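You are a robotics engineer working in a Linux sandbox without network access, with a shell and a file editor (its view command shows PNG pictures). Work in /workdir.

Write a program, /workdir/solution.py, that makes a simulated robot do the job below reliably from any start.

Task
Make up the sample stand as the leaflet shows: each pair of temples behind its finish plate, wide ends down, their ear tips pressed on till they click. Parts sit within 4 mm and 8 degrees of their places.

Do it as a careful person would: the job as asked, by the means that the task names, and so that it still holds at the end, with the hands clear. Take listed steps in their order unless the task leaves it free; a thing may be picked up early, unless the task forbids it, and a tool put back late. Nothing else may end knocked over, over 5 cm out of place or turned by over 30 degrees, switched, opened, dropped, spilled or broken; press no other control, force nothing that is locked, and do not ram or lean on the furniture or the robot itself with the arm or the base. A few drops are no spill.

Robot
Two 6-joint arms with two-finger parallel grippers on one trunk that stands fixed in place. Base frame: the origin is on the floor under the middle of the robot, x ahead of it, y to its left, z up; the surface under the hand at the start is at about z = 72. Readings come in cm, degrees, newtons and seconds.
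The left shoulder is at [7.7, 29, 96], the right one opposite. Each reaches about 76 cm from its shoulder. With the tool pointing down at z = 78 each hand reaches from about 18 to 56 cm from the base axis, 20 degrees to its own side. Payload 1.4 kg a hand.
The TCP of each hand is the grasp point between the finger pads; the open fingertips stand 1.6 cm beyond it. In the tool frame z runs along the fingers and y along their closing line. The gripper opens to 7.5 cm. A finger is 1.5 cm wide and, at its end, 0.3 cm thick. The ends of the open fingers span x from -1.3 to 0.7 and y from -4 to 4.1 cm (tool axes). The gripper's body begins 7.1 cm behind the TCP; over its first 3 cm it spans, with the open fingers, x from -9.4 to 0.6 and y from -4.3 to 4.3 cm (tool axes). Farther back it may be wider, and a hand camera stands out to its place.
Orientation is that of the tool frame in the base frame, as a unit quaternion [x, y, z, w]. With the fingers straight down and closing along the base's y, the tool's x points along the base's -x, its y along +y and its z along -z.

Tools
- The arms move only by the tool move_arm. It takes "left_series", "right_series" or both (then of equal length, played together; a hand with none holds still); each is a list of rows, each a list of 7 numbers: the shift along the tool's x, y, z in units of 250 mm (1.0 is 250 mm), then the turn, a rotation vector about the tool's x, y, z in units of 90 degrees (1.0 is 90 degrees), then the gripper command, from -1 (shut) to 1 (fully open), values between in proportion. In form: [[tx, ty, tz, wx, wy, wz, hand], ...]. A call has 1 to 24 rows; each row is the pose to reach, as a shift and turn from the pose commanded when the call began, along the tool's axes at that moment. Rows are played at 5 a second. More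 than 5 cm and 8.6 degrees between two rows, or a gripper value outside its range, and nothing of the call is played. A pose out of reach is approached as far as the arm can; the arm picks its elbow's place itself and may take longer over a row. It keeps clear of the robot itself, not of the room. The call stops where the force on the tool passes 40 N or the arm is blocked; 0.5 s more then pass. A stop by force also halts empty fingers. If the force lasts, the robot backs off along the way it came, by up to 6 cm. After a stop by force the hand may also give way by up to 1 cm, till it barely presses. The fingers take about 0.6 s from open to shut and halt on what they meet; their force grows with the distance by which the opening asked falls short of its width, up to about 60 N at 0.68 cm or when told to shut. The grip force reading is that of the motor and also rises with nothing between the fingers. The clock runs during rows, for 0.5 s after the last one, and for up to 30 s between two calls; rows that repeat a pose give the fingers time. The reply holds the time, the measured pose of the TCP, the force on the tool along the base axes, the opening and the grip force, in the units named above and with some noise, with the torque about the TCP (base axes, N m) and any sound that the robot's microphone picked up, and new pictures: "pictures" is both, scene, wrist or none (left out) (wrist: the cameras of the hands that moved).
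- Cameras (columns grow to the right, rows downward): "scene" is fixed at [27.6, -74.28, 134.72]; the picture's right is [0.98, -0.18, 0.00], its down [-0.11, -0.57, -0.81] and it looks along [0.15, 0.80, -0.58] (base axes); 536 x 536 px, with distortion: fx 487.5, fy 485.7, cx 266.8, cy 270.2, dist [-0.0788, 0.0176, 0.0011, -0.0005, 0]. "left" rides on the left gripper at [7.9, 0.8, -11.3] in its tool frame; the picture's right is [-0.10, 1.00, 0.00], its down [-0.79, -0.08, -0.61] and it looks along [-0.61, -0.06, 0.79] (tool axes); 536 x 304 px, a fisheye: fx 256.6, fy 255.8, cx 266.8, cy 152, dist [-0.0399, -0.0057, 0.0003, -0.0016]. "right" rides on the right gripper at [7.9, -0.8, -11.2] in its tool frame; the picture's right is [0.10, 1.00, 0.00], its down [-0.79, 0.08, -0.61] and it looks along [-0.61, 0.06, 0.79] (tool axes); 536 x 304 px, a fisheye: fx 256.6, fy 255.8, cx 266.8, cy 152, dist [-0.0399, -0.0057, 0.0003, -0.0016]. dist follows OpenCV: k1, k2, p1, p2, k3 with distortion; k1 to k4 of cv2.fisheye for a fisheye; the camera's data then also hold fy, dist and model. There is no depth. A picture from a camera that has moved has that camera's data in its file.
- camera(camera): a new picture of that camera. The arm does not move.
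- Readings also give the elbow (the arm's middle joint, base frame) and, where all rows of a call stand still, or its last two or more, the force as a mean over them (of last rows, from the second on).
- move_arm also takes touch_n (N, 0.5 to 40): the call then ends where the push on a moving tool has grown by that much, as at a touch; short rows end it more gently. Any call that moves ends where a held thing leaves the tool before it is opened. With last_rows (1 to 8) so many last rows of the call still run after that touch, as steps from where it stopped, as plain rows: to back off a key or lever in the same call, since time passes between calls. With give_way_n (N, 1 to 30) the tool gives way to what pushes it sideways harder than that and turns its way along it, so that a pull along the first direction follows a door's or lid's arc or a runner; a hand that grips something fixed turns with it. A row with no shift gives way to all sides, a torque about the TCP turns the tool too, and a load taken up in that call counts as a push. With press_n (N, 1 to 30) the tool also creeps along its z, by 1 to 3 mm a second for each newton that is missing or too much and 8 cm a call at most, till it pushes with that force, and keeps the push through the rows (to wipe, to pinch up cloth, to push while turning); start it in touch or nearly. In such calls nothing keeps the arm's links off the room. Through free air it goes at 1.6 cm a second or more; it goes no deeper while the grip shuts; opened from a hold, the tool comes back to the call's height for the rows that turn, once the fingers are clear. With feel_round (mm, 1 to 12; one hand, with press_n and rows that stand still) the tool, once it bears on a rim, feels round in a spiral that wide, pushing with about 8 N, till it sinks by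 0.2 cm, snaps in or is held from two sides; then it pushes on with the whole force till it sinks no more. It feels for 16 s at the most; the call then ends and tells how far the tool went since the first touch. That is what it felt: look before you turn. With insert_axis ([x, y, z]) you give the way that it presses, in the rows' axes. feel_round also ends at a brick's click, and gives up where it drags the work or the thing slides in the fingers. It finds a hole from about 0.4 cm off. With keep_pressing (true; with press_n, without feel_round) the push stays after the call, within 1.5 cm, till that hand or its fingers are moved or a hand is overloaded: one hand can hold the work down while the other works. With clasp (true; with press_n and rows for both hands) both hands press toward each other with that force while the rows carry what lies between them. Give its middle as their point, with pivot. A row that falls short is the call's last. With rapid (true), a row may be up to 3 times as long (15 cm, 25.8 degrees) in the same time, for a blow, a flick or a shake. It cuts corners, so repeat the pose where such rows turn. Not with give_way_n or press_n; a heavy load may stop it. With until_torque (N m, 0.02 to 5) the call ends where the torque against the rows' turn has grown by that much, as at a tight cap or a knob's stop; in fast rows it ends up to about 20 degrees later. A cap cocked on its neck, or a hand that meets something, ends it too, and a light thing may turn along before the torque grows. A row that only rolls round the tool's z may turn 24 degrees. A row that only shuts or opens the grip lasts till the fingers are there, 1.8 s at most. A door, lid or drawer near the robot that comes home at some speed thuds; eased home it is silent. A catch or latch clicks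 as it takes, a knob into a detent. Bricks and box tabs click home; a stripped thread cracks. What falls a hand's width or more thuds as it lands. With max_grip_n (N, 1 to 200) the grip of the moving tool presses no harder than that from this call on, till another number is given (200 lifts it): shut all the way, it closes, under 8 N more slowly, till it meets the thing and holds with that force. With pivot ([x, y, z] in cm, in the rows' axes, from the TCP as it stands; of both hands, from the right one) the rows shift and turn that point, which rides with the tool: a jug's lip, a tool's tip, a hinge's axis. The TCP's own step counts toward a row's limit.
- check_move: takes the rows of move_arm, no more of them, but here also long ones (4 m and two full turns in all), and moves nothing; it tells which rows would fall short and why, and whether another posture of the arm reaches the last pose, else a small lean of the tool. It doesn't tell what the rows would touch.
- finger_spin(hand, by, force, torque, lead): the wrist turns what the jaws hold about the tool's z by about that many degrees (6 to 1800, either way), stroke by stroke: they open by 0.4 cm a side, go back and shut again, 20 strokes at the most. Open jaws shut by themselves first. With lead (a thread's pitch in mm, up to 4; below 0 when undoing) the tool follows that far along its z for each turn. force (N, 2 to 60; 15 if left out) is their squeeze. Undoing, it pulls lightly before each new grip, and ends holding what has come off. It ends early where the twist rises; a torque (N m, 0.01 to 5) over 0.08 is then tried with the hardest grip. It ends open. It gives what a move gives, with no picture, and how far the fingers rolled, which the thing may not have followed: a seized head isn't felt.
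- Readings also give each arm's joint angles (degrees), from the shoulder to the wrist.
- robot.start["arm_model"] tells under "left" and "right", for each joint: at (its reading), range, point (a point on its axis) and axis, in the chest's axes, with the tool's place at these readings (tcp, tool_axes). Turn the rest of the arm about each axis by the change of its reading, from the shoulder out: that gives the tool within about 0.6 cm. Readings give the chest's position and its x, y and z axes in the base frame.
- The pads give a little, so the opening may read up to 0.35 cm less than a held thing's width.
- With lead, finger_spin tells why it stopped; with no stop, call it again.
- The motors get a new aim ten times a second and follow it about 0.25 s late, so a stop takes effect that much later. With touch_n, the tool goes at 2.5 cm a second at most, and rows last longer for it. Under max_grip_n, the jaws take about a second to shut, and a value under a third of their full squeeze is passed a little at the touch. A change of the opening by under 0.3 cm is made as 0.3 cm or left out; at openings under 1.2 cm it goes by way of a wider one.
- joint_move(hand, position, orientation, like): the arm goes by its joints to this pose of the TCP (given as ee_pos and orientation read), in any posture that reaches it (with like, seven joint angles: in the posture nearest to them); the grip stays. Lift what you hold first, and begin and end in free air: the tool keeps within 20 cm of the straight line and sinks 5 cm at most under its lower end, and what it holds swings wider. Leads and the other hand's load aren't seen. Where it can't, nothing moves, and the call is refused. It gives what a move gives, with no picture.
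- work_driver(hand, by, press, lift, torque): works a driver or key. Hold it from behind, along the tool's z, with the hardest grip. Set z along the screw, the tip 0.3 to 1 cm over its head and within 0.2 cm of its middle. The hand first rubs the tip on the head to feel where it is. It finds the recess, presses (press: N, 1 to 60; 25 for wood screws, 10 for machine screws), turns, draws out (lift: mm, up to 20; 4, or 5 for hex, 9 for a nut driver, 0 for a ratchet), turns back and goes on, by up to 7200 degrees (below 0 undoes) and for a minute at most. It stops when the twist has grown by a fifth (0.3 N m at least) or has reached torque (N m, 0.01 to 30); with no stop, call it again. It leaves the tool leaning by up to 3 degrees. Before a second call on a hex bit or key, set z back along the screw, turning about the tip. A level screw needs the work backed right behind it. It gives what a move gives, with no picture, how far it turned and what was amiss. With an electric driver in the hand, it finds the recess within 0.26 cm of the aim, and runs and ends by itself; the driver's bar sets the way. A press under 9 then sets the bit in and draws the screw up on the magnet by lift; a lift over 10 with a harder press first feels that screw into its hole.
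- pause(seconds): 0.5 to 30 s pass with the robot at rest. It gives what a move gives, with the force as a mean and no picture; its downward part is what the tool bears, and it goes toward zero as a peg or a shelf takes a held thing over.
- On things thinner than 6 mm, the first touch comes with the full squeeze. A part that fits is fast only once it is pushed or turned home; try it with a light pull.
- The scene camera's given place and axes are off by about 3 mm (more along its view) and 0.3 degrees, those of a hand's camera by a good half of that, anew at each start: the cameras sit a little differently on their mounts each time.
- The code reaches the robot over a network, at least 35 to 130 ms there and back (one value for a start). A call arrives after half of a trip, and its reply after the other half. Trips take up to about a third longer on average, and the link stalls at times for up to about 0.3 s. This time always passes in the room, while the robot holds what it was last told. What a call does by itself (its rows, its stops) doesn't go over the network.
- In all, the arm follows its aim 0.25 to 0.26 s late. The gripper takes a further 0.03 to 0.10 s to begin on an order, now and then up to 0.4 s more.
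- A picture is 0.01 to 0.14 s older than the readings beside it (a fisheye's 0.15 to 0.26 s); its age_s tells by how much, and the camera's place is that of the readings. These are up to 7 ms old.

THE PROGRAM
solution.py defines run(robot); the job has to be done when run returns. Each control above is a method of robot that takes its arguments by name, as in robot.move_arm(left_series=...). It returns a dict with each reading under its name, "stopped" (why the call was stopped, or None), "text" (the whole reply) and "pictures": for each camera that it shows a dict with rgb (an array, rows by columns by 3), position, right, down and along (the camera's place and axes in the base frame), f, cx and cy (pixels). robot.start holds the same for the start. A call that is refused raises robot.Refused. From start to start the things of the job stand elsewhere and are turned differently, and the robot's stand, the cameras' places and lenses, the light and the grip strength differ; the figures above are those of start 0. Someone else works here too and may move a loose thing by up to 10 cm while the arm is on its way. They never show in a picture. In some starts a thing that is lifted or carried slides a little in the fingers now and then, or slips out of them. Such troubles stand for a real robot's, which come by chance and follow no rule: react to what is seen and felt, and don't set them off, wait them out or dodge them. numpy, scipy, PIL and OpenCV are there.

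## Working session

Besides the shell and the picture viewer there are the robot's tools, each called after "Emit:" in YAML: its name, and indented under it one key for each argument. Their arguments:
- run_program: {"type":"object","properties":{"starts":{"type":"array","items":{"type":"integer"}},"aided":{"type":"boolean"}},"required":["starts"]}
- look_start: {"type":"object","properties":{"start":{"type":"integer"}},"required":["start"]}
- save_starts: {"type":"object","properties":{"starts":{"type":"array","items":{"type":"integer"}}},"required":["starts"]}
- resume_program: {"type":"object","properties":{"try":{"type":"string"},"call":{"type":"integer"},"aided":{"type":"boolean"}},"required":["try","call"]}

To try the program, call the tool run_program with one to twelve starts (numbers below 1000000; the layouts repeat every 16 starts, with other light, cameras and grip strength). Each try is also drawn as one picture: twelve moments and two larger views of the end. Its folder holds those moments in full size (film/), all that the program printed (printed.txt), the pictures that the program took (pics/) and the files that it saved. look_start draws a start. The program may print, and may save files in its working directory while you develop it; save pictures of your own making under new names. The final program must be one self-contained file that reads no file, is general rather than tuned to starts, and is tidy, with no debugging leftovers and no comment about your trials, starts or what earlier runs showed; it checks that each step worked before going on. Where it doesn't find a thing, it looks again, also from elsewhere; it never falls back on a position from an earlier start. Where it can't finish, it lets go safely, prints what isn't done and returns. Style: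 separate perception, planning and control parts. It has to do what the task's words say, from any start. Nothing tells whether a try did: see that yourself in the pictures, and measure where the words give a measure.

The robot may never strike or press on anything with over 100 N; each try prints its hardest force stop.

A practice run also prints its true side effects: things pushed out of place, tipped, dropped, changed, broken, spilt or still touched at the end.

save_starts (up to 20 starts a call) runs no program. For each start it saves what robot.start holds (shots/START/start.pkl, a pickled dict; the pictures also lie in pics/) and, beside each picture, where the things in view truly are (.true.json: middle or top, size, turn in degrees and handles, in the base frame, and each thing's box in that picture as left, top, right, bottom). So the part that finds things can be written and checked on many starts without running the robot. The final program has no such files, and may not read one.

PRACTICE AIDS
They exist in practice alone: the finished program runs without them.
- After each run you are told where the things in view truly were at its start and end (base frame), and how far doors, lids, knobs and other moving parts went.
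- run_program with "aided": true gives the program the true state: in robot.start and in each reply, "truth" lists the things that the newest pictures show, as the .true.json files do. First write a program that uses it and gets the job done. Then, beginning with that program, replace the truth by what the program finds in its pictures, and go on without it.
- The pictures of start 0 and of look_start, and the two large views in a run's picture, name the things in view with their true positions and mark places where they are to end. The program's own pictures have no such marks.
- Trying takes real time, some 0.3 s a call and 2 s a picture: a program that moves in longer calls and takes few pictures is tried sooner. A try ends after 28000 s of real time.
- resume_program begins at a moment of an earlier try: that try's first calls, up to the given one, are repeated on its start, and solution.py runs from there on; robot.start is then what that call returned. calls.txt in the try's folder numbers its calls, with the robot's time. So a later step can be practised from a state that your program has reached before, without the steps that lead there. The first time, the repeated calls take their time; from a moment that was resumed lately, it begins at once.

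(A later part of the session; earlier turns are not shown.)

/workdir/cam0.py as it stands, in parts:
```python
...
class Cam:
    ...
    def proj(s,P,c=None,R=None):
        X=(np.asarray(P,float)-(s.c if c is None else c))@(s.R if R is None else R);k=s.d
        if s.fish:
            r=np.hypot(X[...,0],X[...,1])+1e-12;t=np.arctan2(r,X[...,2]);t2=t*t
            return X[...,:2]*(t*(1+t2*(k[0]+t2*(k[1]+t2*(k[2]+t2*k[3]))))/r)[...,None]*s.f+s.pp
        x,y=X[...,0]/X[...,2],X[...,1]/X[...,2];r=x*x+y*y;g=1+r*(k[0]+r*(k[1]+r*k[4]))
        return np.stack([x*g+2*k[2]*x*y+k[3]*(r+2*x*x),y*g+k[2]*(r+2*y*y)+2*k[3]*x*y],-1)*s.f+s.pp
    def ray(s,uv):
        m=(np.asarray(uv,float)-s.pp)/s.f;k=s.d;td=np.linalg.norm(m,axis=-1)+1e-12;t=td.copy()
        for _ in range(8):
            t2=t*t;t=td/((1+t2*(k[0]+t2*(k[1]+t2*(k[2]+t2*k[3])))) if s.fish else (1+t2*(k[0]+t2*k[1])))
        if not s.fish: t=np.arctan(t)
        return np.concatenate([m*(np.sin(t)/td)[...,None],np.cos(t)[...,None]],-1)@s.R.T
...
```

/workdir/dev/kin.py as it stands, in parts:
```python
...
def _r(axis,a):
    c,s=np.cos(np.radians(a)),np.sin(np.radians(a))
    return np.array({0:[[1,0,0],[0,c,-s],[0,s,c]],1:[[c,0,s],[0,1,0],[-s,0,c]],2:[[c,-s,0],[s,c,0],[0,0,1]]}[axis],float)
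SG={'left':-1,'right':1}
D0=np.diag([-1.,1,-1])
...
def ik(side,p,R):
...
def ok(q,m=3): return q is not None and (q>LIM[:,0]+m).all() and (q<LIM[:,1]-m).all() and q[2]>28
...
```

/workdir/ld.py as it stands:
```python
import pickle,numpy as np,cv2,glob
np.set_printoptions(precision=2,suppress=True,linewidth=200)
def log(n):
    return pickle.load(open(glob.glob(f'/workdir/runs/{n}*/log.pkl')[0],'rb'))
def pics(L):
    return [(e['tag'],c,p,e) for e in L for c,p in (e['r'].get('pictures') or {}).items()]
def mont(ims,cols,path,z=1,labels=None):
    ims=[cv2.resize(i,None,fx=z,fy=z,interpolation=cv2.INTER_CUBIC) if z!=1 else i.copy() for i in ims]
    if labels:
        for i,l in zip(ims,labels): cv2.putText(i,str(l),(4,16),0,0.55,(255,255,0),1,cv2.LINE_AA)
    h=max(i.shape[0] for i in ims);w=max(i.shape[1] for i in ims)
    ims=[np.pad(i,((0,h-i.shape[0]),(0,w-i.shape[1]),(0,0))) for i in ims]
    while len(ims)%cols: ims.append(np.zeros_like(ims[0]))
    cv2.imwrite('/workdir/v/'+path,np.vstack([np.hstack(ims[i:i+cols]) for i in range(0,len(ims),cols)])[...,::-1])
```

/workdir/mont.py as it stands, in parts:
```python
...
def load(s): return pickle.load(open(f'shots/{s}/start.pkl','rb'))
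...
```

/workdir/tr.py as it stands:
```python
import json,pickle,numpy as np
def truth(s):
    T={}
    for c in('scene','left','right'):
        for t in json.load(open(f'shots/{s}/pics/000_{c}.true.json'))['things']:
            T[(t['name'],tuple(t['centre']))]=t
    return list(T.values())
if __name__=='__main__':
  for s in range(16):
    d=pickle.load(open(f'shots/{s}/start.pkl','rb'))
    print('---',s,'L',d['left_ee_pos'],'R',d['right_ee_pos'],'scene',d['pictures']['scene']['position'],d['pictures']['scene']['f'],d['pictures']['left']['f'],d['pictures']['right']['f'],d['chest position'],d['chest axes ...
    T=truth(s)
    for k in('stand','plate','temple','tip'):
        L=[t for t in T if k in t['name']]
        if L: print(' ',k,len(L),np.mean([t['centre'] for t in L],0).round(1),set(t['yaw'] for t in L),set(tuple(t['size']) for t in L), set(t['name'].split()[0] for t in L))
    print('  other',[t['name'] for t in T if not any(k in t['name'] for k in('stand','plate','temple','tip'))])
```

Emit:
run_program:
  starts: [2,22,8,25,11,31]
  aided: true

```text
start 2: the program ran to its end; ended at 51 s after 26 calls; force stops 0; side effects: none; picture: runs/009_start2/film.png
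truly, at the start (base frame, cm): sample stand middle [47.5, 1.9, 73.9], turned -78.0 degrees; gold finish plate middle [61.4, -21.5, 74.8], turned -109.0 degrees; gold temple middle [51.1, 28.6, 78.4], turned -85.0 degrees; gold temple middle [47.4, 25.0, 78.4], turned -85.0 degrees; nickel finish plate middle [57.6, -20.2, 74.8], turned -109.0 degrees; nickel temple middle [47.2, 31.5, 78.4], turned -85.0 degrees; nickel temple middle [51.6, 22.2, 78.4], turned -85.0 degrees; copper finish plate middle [59.6, -26.6, 74.8], turned -109.0 degrees; copper temple middle [47.6, 21.9, 78.4], turned -85.0 degrees; copper temple middle [50.8, 31.8, 78.4], turned -85.0 degrees; black finish plate middle [55.8, -25.3, 74.8], turned -109.0 degrees; black temple middle [51.4, 25.4, 78.4], turned -85.0 degrees; black temple middle [47.4, 28.3, 78.4], turned -85.0 degrees; brown ear tip middle [43.1, -21.1, 76.0], turned -82.0 degrees; brown ear tip middle [47.5, -23.7, 76.0], turned -82.0 degrees; blue ear tip middle [46.6, -17.4, 76.0], turned -82.0 degrees
truly, at the end (base frame, cm): sample stand middle [47.5, 1.9, 73.9], turned -78.0 degrees; gold finish plate middle [61.4, -21.5, 74.8], turned -109.0 degrees; gold temple middle [51.1, 28.6, 78.4], turned -85.0 degrees; gold temple middle [47.4, 25.0, 78.4], turned -85.0 degrees; nickel finish plate middle [57.6, -20.2, 74.8], turned -109.0 degrees; nickel temple middle [47.2, 31.5, 78.4], turned -85.0 degrees; nickel temple middle [51.6, 22.2, 78.4], turned -85.0 degrees; copper finish plate middle [59.6, -26.6, 74.8], turned -109.0 degrees; copper temple middle [47.6, 21.9, 78.4], turned -85.0 degrees; copper temple middle [50.8, 31.8, 78.4], turned -85.0 degrees; black finish plate middle [55.8, -25.3, 74.8], turned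 -109.0 degrees; black temple middle [51.4, 25.4, 78.4], turned -85.0 degrees; black temple middle [47.4, 28.3, 78.4], turned -85.0 degrees; blue ear tip middle [46.6, -17.4, 76.0], turned -82.0 degrees; green ear tip middle [42.7, -17.9, 76.0], turned -82.0 degrees; green ear tip middle [47.1, -20.5, 76.0], turned -82.0 degrees

start 22: the program ran to its end; ended at 48 s after 26 calls; force stops 0; side effects: none; picture: runs/009_start22/film.png
truly, at the start (base frame, cm): sample stand middle [41.4, 1.5, 73.9], turned 163.0 degrees; gold finish plate middle [53.1, -15.8, 74.8], turned -90.0 degrees; gold temple middle [51.1, 25.8, 78.4], turned -94.0 degrees; gold temple middle [46.9, 22.8, 78.4], turned -94.0 degrees; nickel finish plate middle [49.1, -15.8, 74.8], turned -90.0 degrees; nickel temple middle [47.7, 29.2, 78.4], turned -94.0 degrees; nickel temple middle [50.7, 19.4, 78.4], turned -94.0 degrees; copper finish plate middle [53.1, -21.2, 74.8], turned -90.0 degrees; copper temple middle [46.7, 19.6, 78.4], turned -94.0 degrees; copper temple middle [51.3, 29.0, 78.4], turned -94.0 degrees; black finish plate middle [49.1, -21.2, 74.8], turned -90.0 degrees; black temple middle [50.9, 22.6, 78.4], turned -94.0 degrees; black temple middle [47.5, 26.0, 78.4], turned -94.0 degrees; brown ear tip middle [35.3, -16.1, 76.0], turned -78.0 degrees; brown ear tip middle [39.9, -18.4, 76.0], turned -78.0 degrees; blue ear tip middle [38.5, -12.2, 76.0], turned -78.0 degrees
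truly, at the end (base frame, cm): sample stand middle [41.4, 1.5, 73.9], turned 163.0 degrees; gold finish plate middle [53.1, -15.8, 74.8], turned -90.0 degrees; gold temple middle [51.1, 25.8, 78.4], turned -94.0 degrees; gold temple middle [46.9, 22.8, 78.4], turned -94.0 degrees; nickel finish plate middle [49.1, -15.8, 74.8], turned -90.0 degrees; nickel temple middle [47.7, 29.2, 78.4], turned -94.0 degrees; nickel temple middle [50.7, 19.4, 78.4], turned -94.0 degrees; copper finish plate middle [53.1, -21.2, 74.8], turned -90.0 degrees; copper temple middle [46.7, 19.6, 78.4], turned -94.0 degrees; copper temple middle [51.3, 29.0, 78.4], turned -94.0 degrees; black finish plate middle [49.1, -21.2, 74.8], turned -90.0 degrees; black temple middle [50.9, 22.6, 78.4], turned -94.0 degrees; black temple middle [47.5, 26.0, 78.4], turned -94.0 degrees; brown ear tip middle [35.3, -16.1, 76.0], turned -78.0 degrees; brown ear tip middle [39.9, -18.4, 76.0], turned -78.0 degrees; blue ear tip middle [38.5, -12.2, 76.0], turned -78.0 degrees

start 8: the program ran to its end; ended at 51 s after 26 calls; force stops 0; side effects: none; picture: runs/009_start8/film.png
truly, at the start (base frame, cm): sample stand middle [63.2, -2.8, 73.9], turned -85.0 degrees; gold finish plate middle [66.8, -26.3, 74.8], turned -71.0 degrees; gold temple middle [51.5, 22.8, 78.4], turned -86.0 degrees; gold temple middle [47.7, 19.4, 78.4], turned -86.0 degrees; nickel finish plate middle [63.1, -27.7, 74.8], turned -71.0 degrees; nickel temple middle [47.7, 25.8, 78.4], turned -86.0 degrees; nickel temple middle [51.9, 16.4, 78.4], turned -86.0 degrees; copper finish plate middle [68.6, -31.4, 74.8], turned -71.0 degrees; copper temple middle [47.9, 16.2, 78.4], turned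 -86.0 degrees; copper temple middle [51.3, 26.0, 78.4], turned -86.0 degrees; black finish plate middle [64.9, -32.8, 74.8], turned -71.0 degrees; black temple middle [51.7, 19.6, 78.4], turned -86.0 degrees; black temple middle [47.9, 22.6, 78.4], turned -86.0 degrees; brown ear tip middle [45.4, -17.1, 76.0], turned -67.0 degrees; brown ear tip middle [50.4, -18.5, 76.0], turned -67.0 degrees; blue ear tip middle [47.9, -12.6, 76.0], turned -67.0 degrees
truly, at the end (base frame, cm): sample stand middle [63.2, -2.8, 73.9], turned -85.0 degrees; gold finish plate middle [66.8, -26.3, 74.8], turned -71.0 degrees; gold temple middle [51.5, 22.8, 78.4], turned -86.0 degrees; gold temple middle [47.7, 19.4, 78.4], turned -86.0 degrees; nickel finish plate middle [63.1, -27.7, 74.8], turned -71.0 degrees; nickel temple middle [47.7, 25.8, 78.4], turned -86.0 degrees; nickel temple middle [51.9, 16.4, 78.4], turned -86.0 degrees; copper finish plate middle [68.6, -31.4, 74.8], turned -71.0 degrees; copper temple middle [47.9, 16.2, 78.4], turned -86.0 degrees; black finish plate middle [64.9, -32.8, 74.8], turned -71.0 degrees; black temple middle [51.7, 19.6, 78.4], turned -86.0 degrees; black temple middle [47.9, 22.6, 78.4], turned -86.0 degrees; brown ear tip middle [45.4, -17.1, 76.0], turned -67.0 degrees; brown ear tip middle [50.4, -18.5, 76.0], turned -67.0 degrees; blue ear tip middle [47.9, -12.6, 76.0], turned -67.0 degrees; blue ear tip middle [47.9, -23.0, 76.0], turned -67.0 degrees

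start 25: the program ran to its end; ended at 53 s after 26 calls; force stops 0; side effects: none; picture: runs/009_start25/film.png
truly, at the start (base frame, cm): sample stand middle [51.6, 12.2, 73.9], turned 52.0 degrees; gold finish plate middle [64.5, -9.6, 74.8], turned -77.0 degrees; gold temple middle [59.8, 37.8, 78.4], turned -104.0 degrees; gold temple middle [55.1, 35.6, 78.4], turned -104.0 degrees; nickel finish plate middle [60.6, -10.5, 74.8], turned -77.0 degrees; nickel temple middle [57.0, 41.7, 78.4], turned -104.0 degrees; nickel temple middle [58.2, 31.5, 78.4], turned -104.0 degrees; copper finish plate middle [65.7, -14.9, 74.8], turned -77.0 degrees; copper temple middle [54.4, 32.5, 78.4], turned -104.0 degrees; copper temple middle [60.5, 40.9, 78.4], turned -104.0 degrees; black finish plate middle [61.8, -15.8, 74.8], turned -77.0 degrees; black temple middle [59.0, 34.6, 78.4], turned -104.0 degrees; black temple middle [56.2, 38.6, 78.4], turned -104.0 degrees; brown ear tip middle [44.9, -10.5, 76.0], turned -103.0 degrees; brown ear tip middle [48.1, -14.5, 76.0], turned -103.0 degrees; blue ear tip middle [49.5, -8.3, 76.0], turned -103.0 degrees
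truly, at the end (base frame, cm): sample stand middle [51.6, 12.2, 73.9], turned 52.0 degrees; gold finish plate middle [64.5, -9.6, 74.8], turned -77.0 degrees; gold temple middle [59.8, 37.8, 78.4], turned -104.0 degrees; gold temple middle [55.1, 35.6, 78.4], turned -104.0 degrees; nickel finish plate middle [60.6, -10.5, 74.8], turned -77.0 degrees; nickel temple middle [57.0, 41.7, 78.4], turned -104.0 degrees; nickel temple middle [58.2, 31.5, 78.4], turned -104.0 degrees; copper finish plate middle [65.7, -14.9, 74.8], turned -77.0 degrees; copper temple middle [54.4, 32.5, 78.4], turned -104.0 degrees; copper temple middle [60.5, 40.9, 78.4], turned -104.0 degrees; black finish plate middle [61.8, -15.8, 74.8], turned -77.0 degrees; black temple middle [59.0, 34.6, 78.4], turned -104.0 degrees; black temple middle [56.2, 38.6, 78.4], turned -104.0 degrees; brown ear tip middle [44.9, -10.5, 76.0], turned -103.0 degrees; brown ear tip middle [48.1, -14.5, 76.0], turned -103.0 degrees; blue ear tip middle [49.5, -8.3, 76.0], turned -103.0 degrees

start 11: the program ran to its end; ended at 50 s after 26 calls; force stops 0; side effects: none; picture: runs/009_start11/film.png
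truly, at the start (base frame, cm): sample stand middle [43.9, -3.6, 73.9], turned -83.0 degrees; gold finish plate middle [48.1, -26.6, 74.8], turned -92.0 degrees; gold temple middle [40.4, 24.3, 78.4], turned -101.0 degrees; gold temple middle [35.9, 21.9, 78.4], turned -101.0 degrees; nickel finish plate middle [44.1, -26.5, 74.8], turned -92.0 degrees; nickel temple middle [37.5, 28.1, 78.4], turned -101.0 degrees; nickel temple middle [39.2, 18.0, 78.4], turned -101.0 degrees; copper finish plate middle [47.9, -32.0, 74.8], turned -92.0 degrees; copper temple middle [35.3, 18.7, 78.4], turned -101.0 degrees; copper temple middle [41.0, 27.4, 78.4], turned -101.0 degrees; black finish plate middle [43.9, -31.9, 74.8], turned -92.0 degrees; black temple middle [39.8, 21.1, 78.4], turned -101.0 degrees; black temple middle [36.9, 25.0, 78.4], turned -101.0 degrees; brown ear tip middle [25.8, -18.4, 76.0], turned -61.0 degrees; brown ear tip middle [30.8, -19.2, 76.0], turned -61.0 degrees; blue ear tip middle [27.7, -13.6, 76.0], turned -61.0 degrees
truly, at the end (base frame, cm): sample stand middle [43.9, -3.6, 73.9], turned -83.0 degrees; gold finish plate middle [48.1, -26.6, 74.8], turned -92.0 degrees; gold temple middle [35.9, 21.9, 78.4], turned -101.0 degrees; nickel finish plate middle [44.1, -26.5, 74.8], turned -92.0 degrees; nickel temple middle [39.2, 18.0, 78.4], turned -101.0 degrees; copper finish plate middle [47.9, -32.0, 74.8], turned -92.0 degrees; copper temple middle [35.3, 18.7, 78.4], turned -101.0 degrees; black finish plate middle [43.9, -31.9, 74.8], turned -92.0 degrees; black temple middle [39.8, 21.1, 78.4], turned -101.0 degrees; black temple middle [36.9, 25.0, 78.4], turned -101.0 degrees; brown ear tip middle [25.8, -18.4, 76.0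], turned -61.0 degrees; brown ear tip middle [30.8, -19.2, 76.0], turned -61.0 degrees; blue ear tip middle [27.7, -13.6, 76.0], turned -61.0 degrees; blue ear tip middle [28.9, -23.9, 76.0], turned -61.0 degrees; green ear tip middle [24.2, -15.6, 76.0], turned -61.0 degrees; green ear tip middle [29.3, -16.4, 76.0], turned -61.0 degrees

start 31: the program ran to its end; ended at 52 s after 26 calls; force stops 0; side effects: none; picture: runs/009_start31/film.png
truly, at the start (base frame, cm): sample stand middle [63.7, 2.1, 73.9], turned -93.0 degrees; gold finish plate middle [62.7, -20.1, 74.8], turned -102.0 degrees; gold temple middle [55.1, 29.2, 78.4], turned -83.0 degrees; gold temple middle [51.6, 25.5, 78.4], turned -83.0 degrees; nickel finish plate middle [58.8, -19.2, 74.8], turned -102.0 degrees; nickel temple middle [51.1, 31.9, 78.4], turned -83.0 degrees; nickel temple middle [55.9, 22.8, 78.4], turned -83.0 degrees; copper finish plate middle [61.6, -25.3, 74.8], turned -102.0 degrees; copper temple middle [52.0, 22.3, 78.4], turned -83.0 degrees; copper temple middle [54.8, 32.3, 78.4], turned -83.0 degrees; black finish plate middle [57.7, -24.5, 74.8], turned -102.0 degrees; black temple middle [55.5, 26.0, 78.4], turned -83.0 degrees; black temple middle [51.5, 28.7, 78.4], turned -83.0 degrees; brown ear tip middle [42.3, -18.8, 76.0], turned -95.0 degrees; brown ear tip middle [46.0, -22.4, 76.0], turned -95.0 degrees; blue ear tip middle [46.6, -16.0, 76.0], turned -95.0 degrees
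truly, at the end (base frame, cm): sample stand middle [63.7, 2.1, 73.9], turned -93.0 degrees; gold finish plate middle [62.7, -20.1, 74.8], turned -102.0 degrees; gold temple middle [55.1, 29.2, 78.4], turned -83.0 degrees; gold temple middle [51.6, 25.5, 78.4], turned -83.0 degrees; nickel finish plate middle [58.8, -19.2, 74.8], turned -102.0 degrees; nickel temple middle [51.1, 31.9, 78.4], turned -83.0 degrees; nickel temple middle [55.9, 22.8, 78.4], turned -83.0 degrees; copper finish plate middle [61.6, -25.3, 74.8], turned -102.0 degrees; copper temple middle [52.0, 22.3, 78.4], turned -83.0 degrees; copper temple middle [54.8, 32.3, 78.4], turned -83.0 degrees; black finish plate middle [57.7, -24.5, 74.8], turned -102.0 degrees; black temple middle [55.5, 26.0, 78.4], turned -83.0 degrees; black temple middle [51.5, 28.7, 78.4], turned -83.0 degrees; brown ear tip middle [42.3, -18.8, 76.0], turned -95.0 degrees; brown ear tip middle [46.0, -22.4, 76.0], turned -95.0 degrees; blue ear tip middle [46.6, -16.0, 76.0], turned -95.0 degrees
```

```bash
cd /workdir
sed -i "s#glob.glob(f'/workdir/runs/{n}\*/log.pkl')\[0\]#(glob.glob(f'/workdir/runs/{n}/log.pkl')+glob.glob(f'/workdir/runs/{n}*/log.pkl'))[0]#" ld.py
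python3 - <<'E'
from ld import *
ims=[]
for s in (2,22,8,25,11,31):
    P=pics(log(f'009_start{s}'))
    ims+=[P[i][2]['rgb'][:200,70:470] for i in (3,5,8,11)]
mont(ims,4,'a.png')
P=pics(log(f'009_start8'))
mont([p['rgb'][:230,100:440] for t,c,p,e in P if t=='grip'],4,'b.png',1.3)
E
```

```text
(no output)
```

View /workdir/v/a.png

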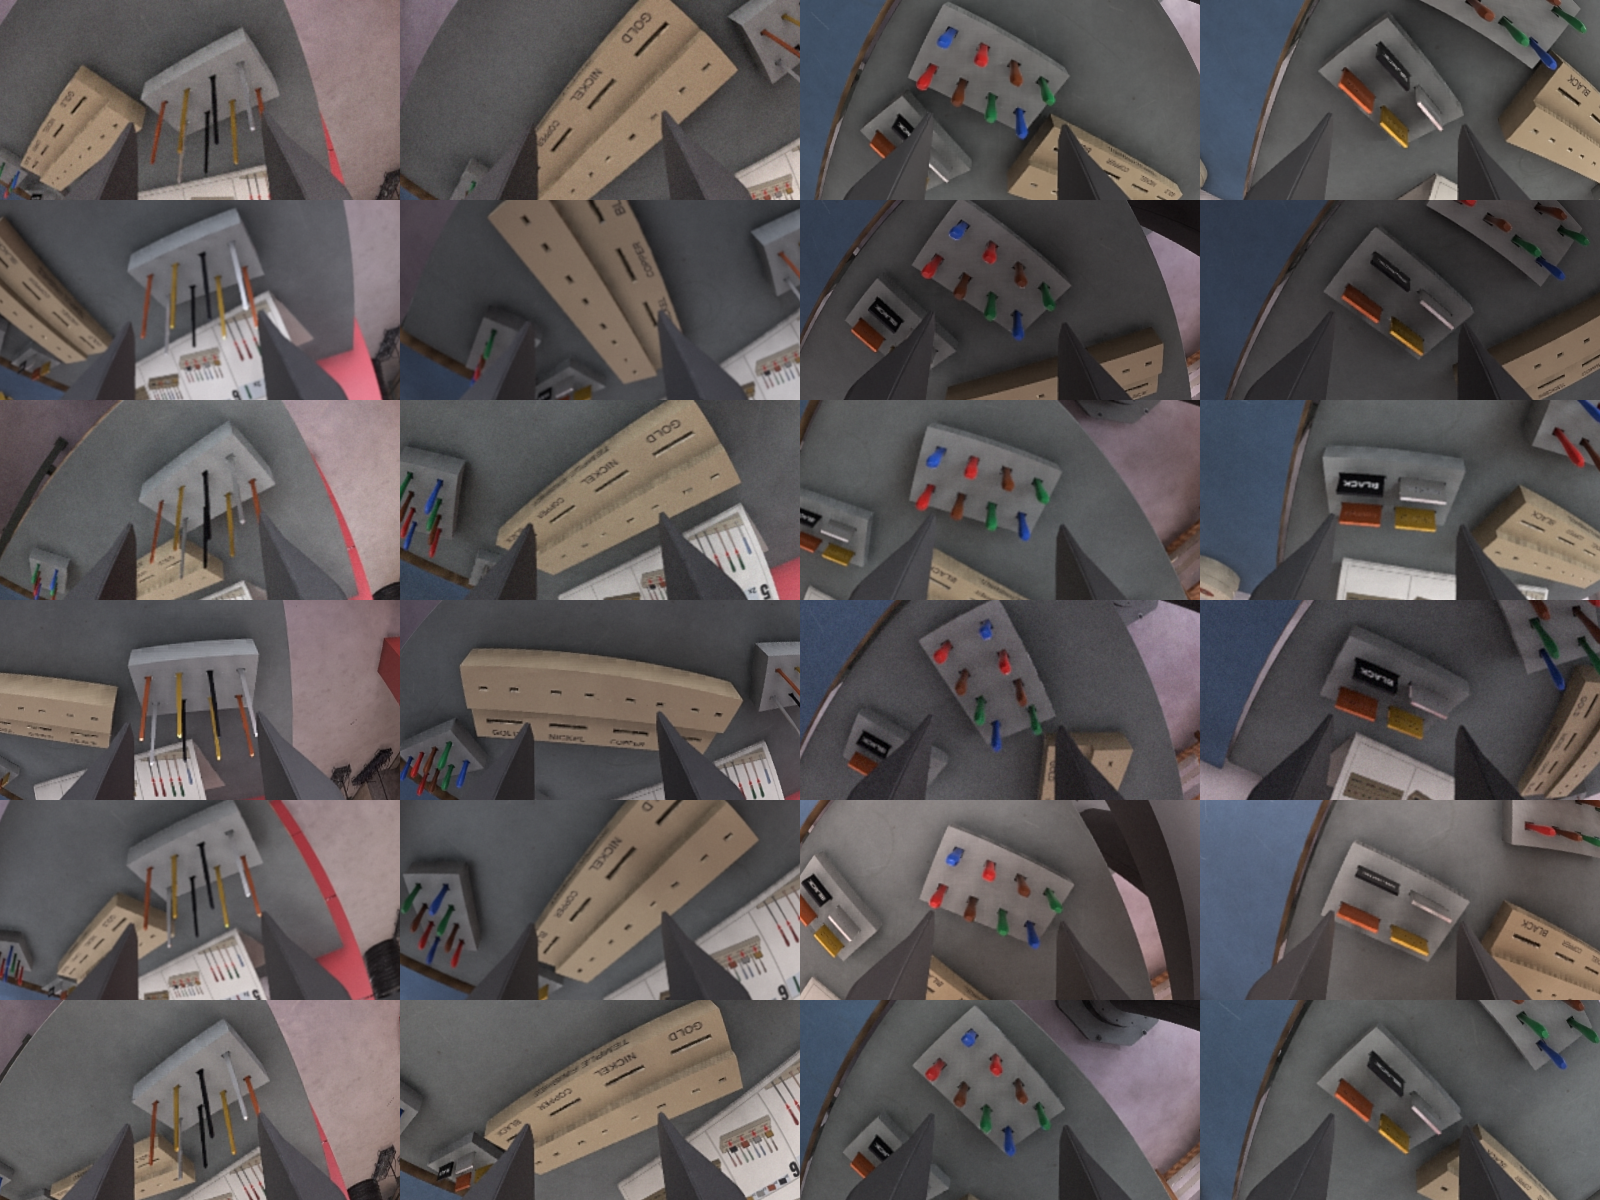

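View /workdir/v/b.png

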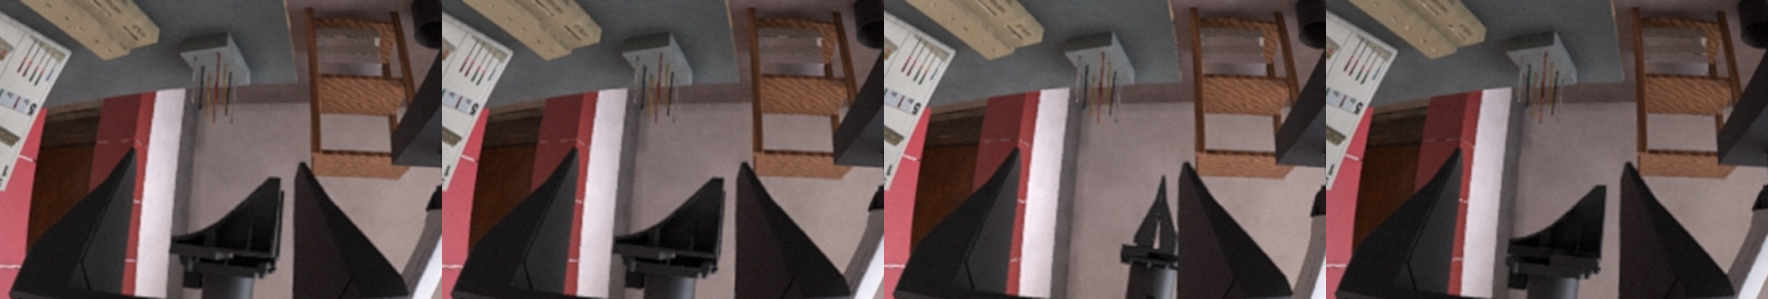

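```bash
cd /workdir; python3 - <<'E'
from ld import *
from cam0 import *
ims=[]
for s,k,ax in ((8,3,0),(8,2,1),(11,2,1)):
    e=[e for t,c,p,e in pics(log(f'009_start{s}')) if t=='grip'][k];cam=Cam(e['r']['pictures']['right']);l=e['left']
    p=np.array(l['left_ee_pos']);R=Rot.from_quat(l['left_orientation']).as_matrix();print(R.T@(cam.c-p),l['left_grip_width'],[x for x in l['text'].split('\n') if 'reach' in x or 'clear' in x])
    U,Z=np.meshgrid(np.arange(-12,12,1/22),np.arange(-16,4,1/22));P=np.zeros(U.shape+(3,));P[...,ax]=U;P[...,2]=Z
    uv=cam.proj(P@R.T+p).astype(np.float32);im=cv2.remap(cam.img,uv[...,0],uv[...,1],cv2.INTER_CUBIC);im=(255*(im/255.)**.55).astype(np.uint8)
    for u in range(-12,12,2): cv2.line(im,((u+12)*22,0),((u+12)*22,440),(0,255,0) if u else (255,0,0),1)
    for z in range(-16,4,2): cv2.line(im,(0,(z+16)*22),(528,(z+16)*22),(0,255,0) if z else (255,0,0),1)
    ims.append(im)
mont(ims,3,'a.png')
cam=Cam(pics(log('004'))[0][2]);cam.c=np.array([7.9,.8,-11.3]);cam.R=np.array([[-0.10, 1.00, 0.00],[-0.79, -0.08, -0.61],[-0.61, -0.06, 0.79]]).T
for n,uv in dict(tipL=(203.5,126),tipR=(330,115),cornL=(124,226),cornR=(423,226),inL=(160,229),inR=(385,222)).items():
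    r=cam.ray(np.array(uv));print(n,[(cam.c+r*(x-7.9)/r[0]).round(1) for x in(.6,1.5)])
E
```

```text
[  2.25 -35.55  -4.61] 0.0 []
[35.48  1.45 -6.06] 0.0 []
[35.31 -0.82 -5.87] 0.0 []
tipL [array([ 0.6, -3.6,  1.1]), array([ 1.5, -3.1, -0.4])]
tipR [array([0.6, 3.7, 1.1]), array([ 1.5,  3.3, -0.4])]
cornL [array([ 0.6, -5.9, -6.1]), array([ 1.5, -5.1, -6.7])]
cornR [array([ 0.6,  5.8, -6.9]), array([ 1.5,  5.1, -7.5])]
inL [array([ 0.6, -4. , -6.1]), array([ 1.5, -3.5, -6.8])]
inR [array([ 0.6,  4.3, -6.4]), array([ 1.5,  3.9, -7. ])]
```

View /workdir/v/a.png

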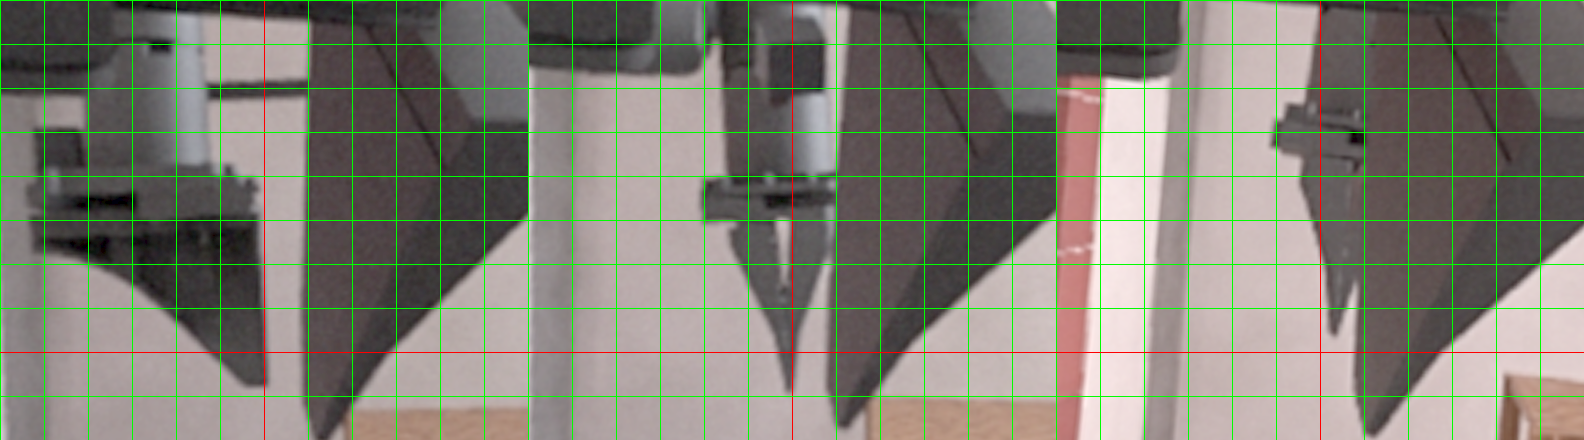

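```bash
cd /workdir
python3 - <<'E'
from ld import *
from cam0 import *
ims=[]
for s in range(16):
    cam=Cam(pickle.load(open(f'shots/{s}/start.pkl','rb'))['pictures']['scene'])
    Y,X=np.meshgrid(np.arange(55,-45,-.25),np.arange(95,15,-.25))
    uv=cam.proj(np.stack([X,Y,0*X+72.5],-1)).astype(np.float32);im=cv2.remap(cam.img,uv[...,0],uv[...,1],cv2.INTER_LINEAR)
    for x in range(20,95,10):
        for y in range(-40,55,10): cv2.circle(im,((55-y)*4,(95-x)*4),1,(255,0,0) if x==50 or y==0 else (0,255,0),-1)
    ims.append(im)
mont(ims,4,'a.png',labels=range(16))
E
```

```text
(no output)
```

View /workdir/v/a.png

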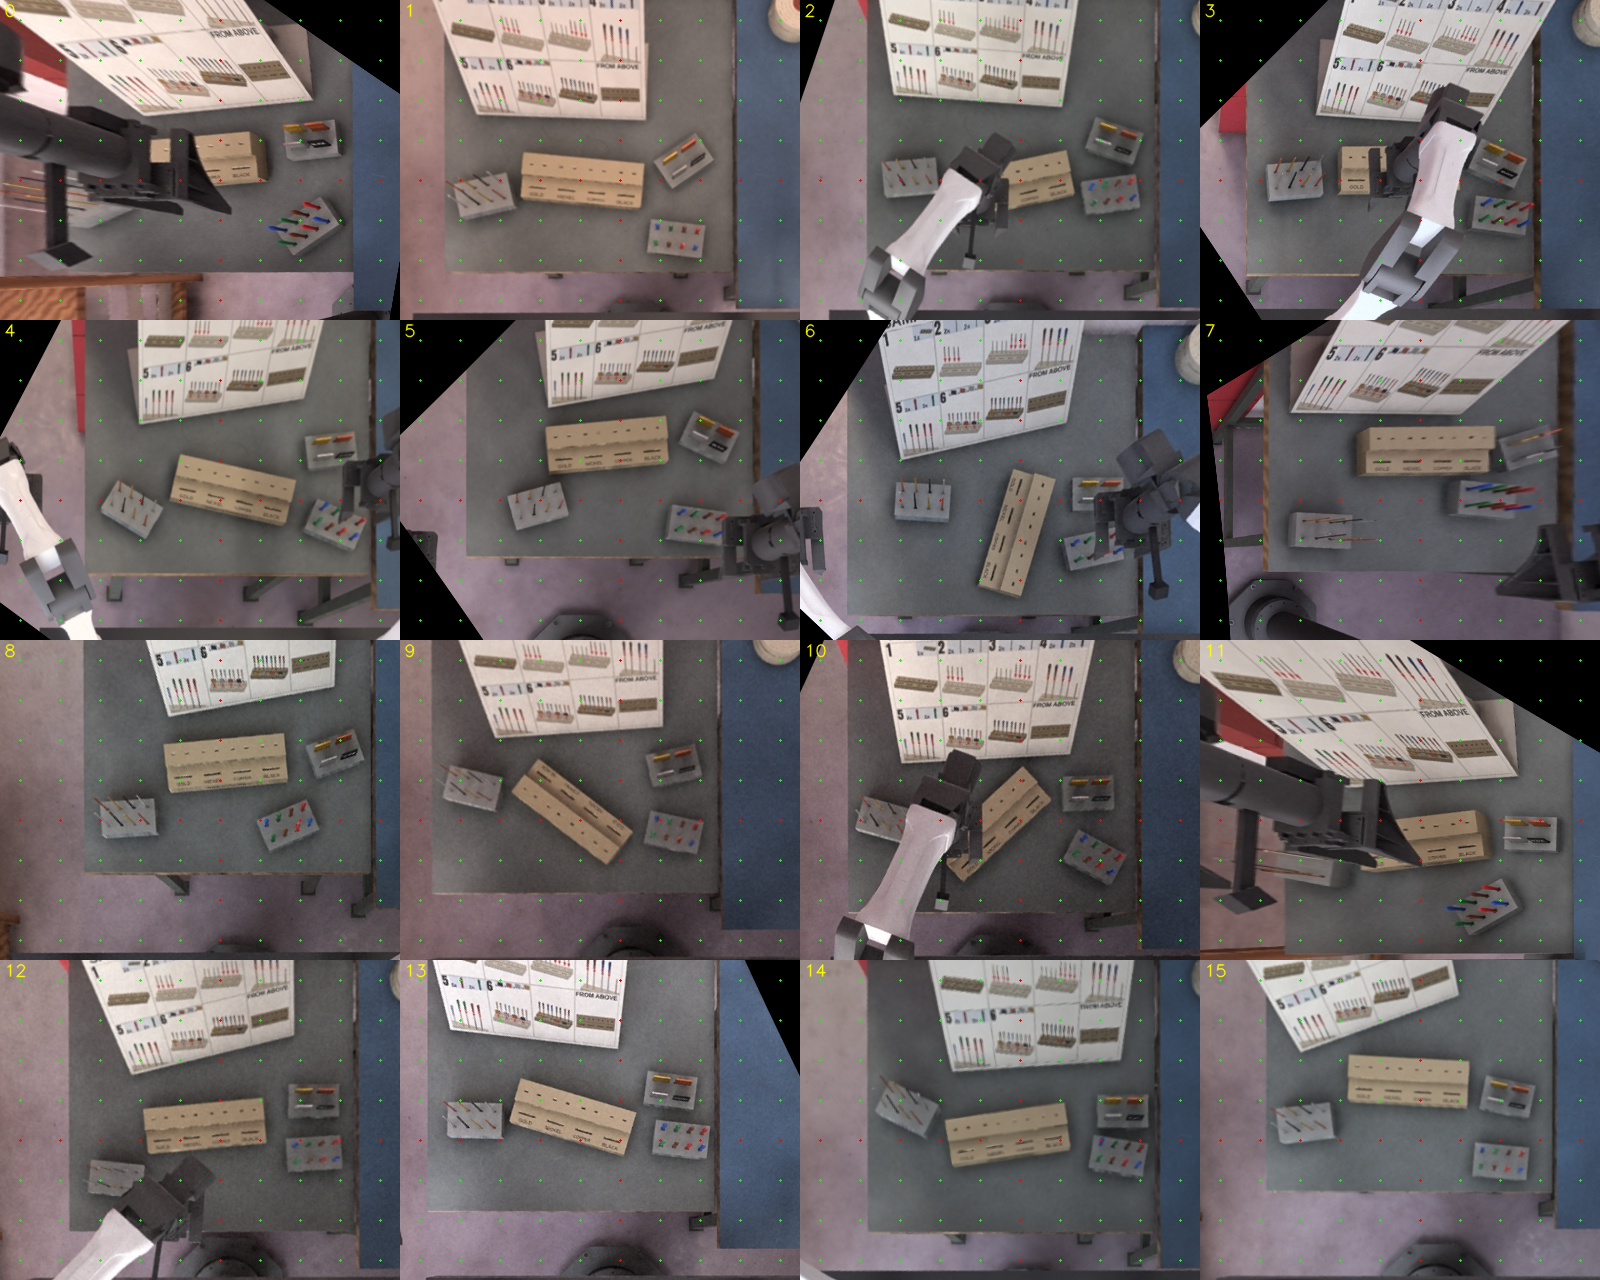

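```bash
cd /workdir; cat > lay.py <<'E'
from tr import *
TEM=[('gold',-1.6,2),('gold',1.6,-2),('nickel',-4.8,-2),('nickel',4.8,2),('copper',4.8,-2),('copper',-4.8,2),('black',1.6,2),('black',-1.6,-2)]
TIP=[('brown',-1.6,-2),('brown',1.6,2),('blue',-4.8,2),('blue',4.8,-2),('green',-4.8,-2),('green',-1.6,2),('red',1.6,-2),('red',4.8,2)]
PLA=[('gold',-2.7,2),('nickel',-2.7,-2),('copper',2.7,2),('black',2.7,-2)]
def layout(s):
    T=truth(s%16);out={}
    t=[t for t in T if 'stand' in t['name']][0];out['stand']=(*t['centre'][:2],t['yaw'])
    for k,tab in(('temple',TEM),('tip',TIP),('plate',PLA)):
        L=[t for t in T if k in t['name']];a=np.radians(L[0]['yaw']);R=np.array([[np.cos(a),-np.sin(a)],[np.sin(a),np.cos(a)]])
        C=[[np.array(t['centre'][:2])-R@[x,y] for n,x,y in tab if n in t['name']] for t in L]
        best=min((c for cc in C for c in cc),key=lambda c:sum(min(np.linalg.norm(c-d) for d in cc) for cc in C))
        c=np.mean([min(cc,key=lambda d:np.linalg.norm(best-d)) for cc in C],0);out[k]=(float(c[0]),float(c[1]),L[0]['yaw'])
    return out
E
cat > feas.py <<'E'
import sys;sys.path.insert(0,'dev')
from kin import *
from kin import _r
from lay import *
from scipy.spatial import ConvexHull
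def hull(P):
    return np.unique(ConvexHull(P).equations.round(5),axis=0)
def box(x0,x1,y0,y1,z0,z1): return [(x,y,z) for x in(x0,x1) for y in(y0,y1) for z in(z0,z1)]
def grip(g):
    H=[]
    for s in(1,-1):
        def ring(x0,z,t): return [(x,s*(g/2+y),z) for x in(x0,.6) for y in(0,t)]
        H+=[ring(-.6,1.6,.3)+ring(-3.3,-1,.6),ring(-3.3,-1,.6)+ring(-5.4,-3,1.3),ring(-5.4,-3,1.3)+ring(-9.8,-4.6,1.9)+ring(-9.8,-6,2.2)]
    H+=[box(-10,.6,-4.3,4.3,-8.3,-6),box(-7.4,-1.4,-3,3,-24,-8),box(6.4,9.6,-2.4,2.4,-13.5,-9.8),box(-2,7,-1.5,1.5,-13,-11)]
    return [hull(np.array(h)) for h in H],np.vstack(H)
G={g:grip(g) for g in(2.,2.4,2.8,5.2)}
def W(pose,P): return np.array(P,float)@_r(2,pose[2]).T+[pose[0],pose[1],72]
def slab(hx,y0,y1,z): return [(x,y,z) for x in np.linspace(-hx,hx,int(2*hx)+1) for y in np.linspace(y0,y1,int(y1-y0)+1)]
def rod(x,y,z0,z1): return [(x,y,z) for z in np.linspace(z0,z1,int((z1-z0)*2)+1)]
def clear(p,R,g,O):
    H,V=G[g];X=(O[0]-p)@R
    d=np.min([(X@h[:,:3].T+h[:,3]).max(1) for h in H],0)-O[1]
    return min(d.min(),(V@R.T+p)[:,2].min()-72)
def obst(lay,kind,i):
    P=[];r=[]
    def add(pose,Q,rad): P.append(W(pose,Q));r.append(np.full(len(Q),rad))
    add(lay['stand'],slab(14.6,0,5.2,3.8)+slab(14.6,-5.2,0,2.8),0);add(lay['temple'],slab(7,-4,4,3.8),0);add(lay['tip'],slab(7,-4,4,2.8),0);add(lay['plate'],slab(6,-4,4,2.6),0)
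    for k,(n,x,y) in enumerate(TEM):
        if kind=='temple' and k!=i and (k>=4 or i<4): add(lay['temple'],rod(x,y,4,11.6),.2)
        if kind!='temple' or (k!=i and (k<4 or i>=4)): add(lay['stand'],rod(SX[k],2.6,4,11.6),.2) if not(kind=='tip' and k==i) else 0
    for k,(n,x,y) in enumerate(TIP):
        if kind=='temple' or(kind=='tip' and k!=i and (k>=4 or i<4)): add(lay['tip'],rod(x,y,3,6.4),.5)
        if kind=='plate' or(kind=='tip' and k!=i and(k<4 or i>=4)): add(lay['stand'],rod(SX[k],2.6,9,13.6),.5)
    for k,(n,x,y) in enumerate(PLA):
        if kind!='plate' or k!=i:
            add(lay['plate'],[(x+u,y,4.4) for u in np.linspace(-2,2,9)],.15)
            if kind=='plate': add(lay['stand'],[(PX[k]+u,-2.6,4.6) for u in np.linspace(-2,2,9)],.15)
    return np.vstack(P),np.concatenate(r)
SX=[-12.4,-9.2,-5.2,-2,2,5.2,9.2,12.4];PX=[-10.8,-3.6,3.6,10.8]
def options(lay,kind,i):
    n,x,y={'temple':TEM,'tip':TIP,'plate':PLA}[kind][i];O=obst(lay,kind,i);out=[]
    z0,z1,lift={'temple':(9.7,9.7,4),'tip':(5.6,12.8,4),'plate':(4.8,4.9,3)}[kind]
    a=W(lay[kind],[x,y,z0]);b=W(lay['stand'],[PX[i],-2.6,z1] if kind=='plate' else [SX[i],2.6,z1])
    for side in SG:
      for cl in(90,0):
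        g={'temple':2.,'tip':2.4,'plate':5.2 if cl else 2.}[kind]
        for pitch in range(-30,80,5):
            res=[]
            for p,yaw in((a,lay[kind][2]),(b,lay['stand'][2])):
                rr=[]
                for sg in(0,180):
                    R=_r(2,yaw+cl+sg)@_r(1,-pitch)@D0
                    if ok(ik(side,p,R),4) and ok(ik(side,p+[0,0,lift],R),4) and clear(p,R,g,O)>.35: rr.append(sg)
                res.append(rr)
            if kind=='plate' and set(res[0])&set(res[1]): out.append((abs(pitch),side[0],'e' if cl else 'f',pitch))
            elif res[0] and res[1]: out.append((abs(pitch)+100*(kind=='plate'),side[0],('e' if cl else 'f')+'*'*(kind=='plate'),pitch))
    return sorted(out)
if __name__=='__main__':
  for s in range(16):
    lay=layout(s);print(s,lay['stand'])
    for kind,n in(('temple',8),('tip',8),('plate',4)):
        o=[options(lay,kind,i) for i in range(n)]
        def f(x):
            seen={}
            for _,sd,c,p in x: seen.setdefault(sd+c,p)
            return ','.join(f'{k}{v}' for k,v in list(seen.items())[:2]) or '--'
        print('   ',kind,' | '.join(f(x) for x in o))
E
time python3 feas.py
```

```text
0 (53.5, 2.6, -85.0)
    temple lf0,le15 | lf0,le15 | lf-5,le20 | lf-20,le25 | le30,re50 | le40 | le45 | le55,re65
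    tip lf35,re60 | lf40,re55 | lf35,re45 | re40,lf50 | re35,rf60 | re30,rf60 | re25,rf60 | re25
    plate -- | rf35 | -- | rf0,rf*-15
1 (48.6, 8.2, -96.0)
    temple lf0,le5 | lf0,le5 | lf0,le5 | lf0,le10 | lf0,le10 | lf0,le15 | lf-5,le20 | le25,lf35
    tip le5,lf5 | le25,lf25 | le10,lf10 | lf20,le25 | lf0,le15 | le20,lf25 | re20,rf20 | re15,rf15
    plate -- | rf30,lf40 | rf*15 | rf0,rf*20
2 (47.5, 1.9, -78.0)
    temple le0,lf0 | le0,lf0 | le5,lf5 | le10,lf10 | le20,lf20 | lf25,le30 | lf35,le40 | le50
    tip lf40,re40 | re35,rf50 | re30,rf-30 | re25,rf-25 | rf-15,re20 | rf-10,re20 | rf-10,re15 | rf-5,re15
    plate rf30 | rf-10 | rf0 | rf0,rf*30
3 (52.1, 5.8, -90.0)
    temple lf0,le10 | lf0,le10 | lf0,le15 | lf-5,le20 | lf-15,le25 | lf-20,le30 | le35 | le40
    tip le30,lf30 | lf45,le50 | le30,lf35 | lf45,re45 | le25,lf40 | rf-25,re30 | rf-20,re25 | rf-15,re25
    plate -- | rf35 | rf20 | rf0,rf*-5
4 (52.0, -3.5, -103.0)
    temple le25,rf50 | le25,rf45 | le30,rf60 | le30,rf35 | le35,rf35 | le40,rf60 | le45,rf45 | le50,rf50
    tip le60,re60 | rf45,re50 | re40,rf40 | re30,rf35 | re25,rf25 | re15,rf20 | re10,rf10 | re5,rf-5
    plate -- | -- | -- | --
5 (64.0, 3.4, -85.0)
    temple le35 | le40 | le45,re70 | -- | le55,re55 | -- | -- | re55
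    tip le40 | le55 | le45 | le55,re65 | le60,re60 | re55 | re50 | re50
    plate -- | -- | -- | --
6 (41.4, 1.5, 163.0)
    temple lf30 | lf20,le40 | le0,lf15 | le0,lf5 | le0,lf0 | le0,lf0 | le0,lf0 | le0,lf0
    tip re20,rf20 | re15,rf15 | le-5,re5 | rf0,re5 | le0,re0 | re0,rf0 | re0,rf0 | re0,rf0
    plate rf25 | rf10 | rf0 | rf0
7 (61.1, 1.8, -89.0)
    temple le35 | le35 | le40 | le45 | le50,re65 | -- | -- | --
    tip le35 | le50 | le40 | le45,re55 | le50,re50 | re45,le55 | re40,le65 | re40
    plate -- | -- | -- | --
8 (63.2, -2.8, -85.0)
    temple le40 | le45,re60 | le50 | -- | re50,le65 | -- | -- | re75
    tip -- | -- | re55 | re55 | re50 | re45 | re45 | re40
    plate -- | -- | -- | --
9 (51.6, 12.2, 52.0)
    temple lf-15,le20 | lf0,le10 | lf0,le15 | lf-5,le15 | lf0,le5 | lf-20,le25 | lf-10,le20 | lf-10,le15
    tip re0,rf10 | rf20,le40 | lf-25,rf25 | le35,rf35 | lf-10,le20 | le35 | le30,lf35 | le45
    plate -- | -- | -- | --
10 (48.1, 7.1, -47.0)
    temple le0,lf0 | le0,lf0 | le0,lf0 | le0,lf0 | le0,lf10 | lf20,le30 | lf30 | lf35
    tip le25,lf35 | le35,re35 | le30,re30 | le30,re30 | le20,lf30 | re35,le40 | re35,lf40 | re35
    plate -- | -- | -- | --
11 (43.9, -3.6, -83.0)
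    temple le0,lf0 | le0,lf0 | le5,lf5 | le10,lf10 | le20,lf20 | le30,lf30 | lf35,rf40 | rf40,le55
    tip le0,lf15 | lf20,re20 | le10,lf10 | rf0,re10 | rf0,re5 | rf0,re5 | re0,rf0 | re0,rf0
    plate rf5 | rf0,rf*-5 | rf0 | rf0
12 (53.0, 3.5, -85.0)
    temple lf0,le10 | lf0,le15 | lf-5,le20 | lf-15,le25 | le30,rf55 | le35 | le45,rf50 | le50,rf50
    tip lf45,re60 | re55 | re45,lf50 | re40 | re35,lf40 | re30,rf55 | re25,rf55 | re25
    plate -- | rf35 | -- | rf0
13 (54.7, 11.6, -107.0)
    temple le20 | le20 | le20 | le20 | le20 | le20 | le25 | le25
    tip le35 | le50 | le40 | le50 | le30,rf50 | le45,rf45 | rf35,re40 | re30,rf30
    plate -- | -- | -- | rf35
14 (50.3, 2.8, -82.0)
    temple lf-5,le15 | lf0,le5 | le10,lf10 | le15,lf20 | le25,lf30 | le30,lf35 | le40 | le50
    tip re50,le55 | re45 | re40,le55 | re35 | re30,le45 | re25,rf-25 | re20,rf-20 | re20,rf-20
    plate rf35 | rf25 | rf0 | rf0
15 (63.7, 2.1, -93.0)
    temple le40 | le40 | le45 | -- | le55,re75 | -- | -- | le75
    tip le45 | -- | le45 | re65 | le55,re60 | re55 | re45 | re45
    plate -- | -- | -- | --
real	0m17.799s
user	0m17.963s
sys	0m0.012s
```

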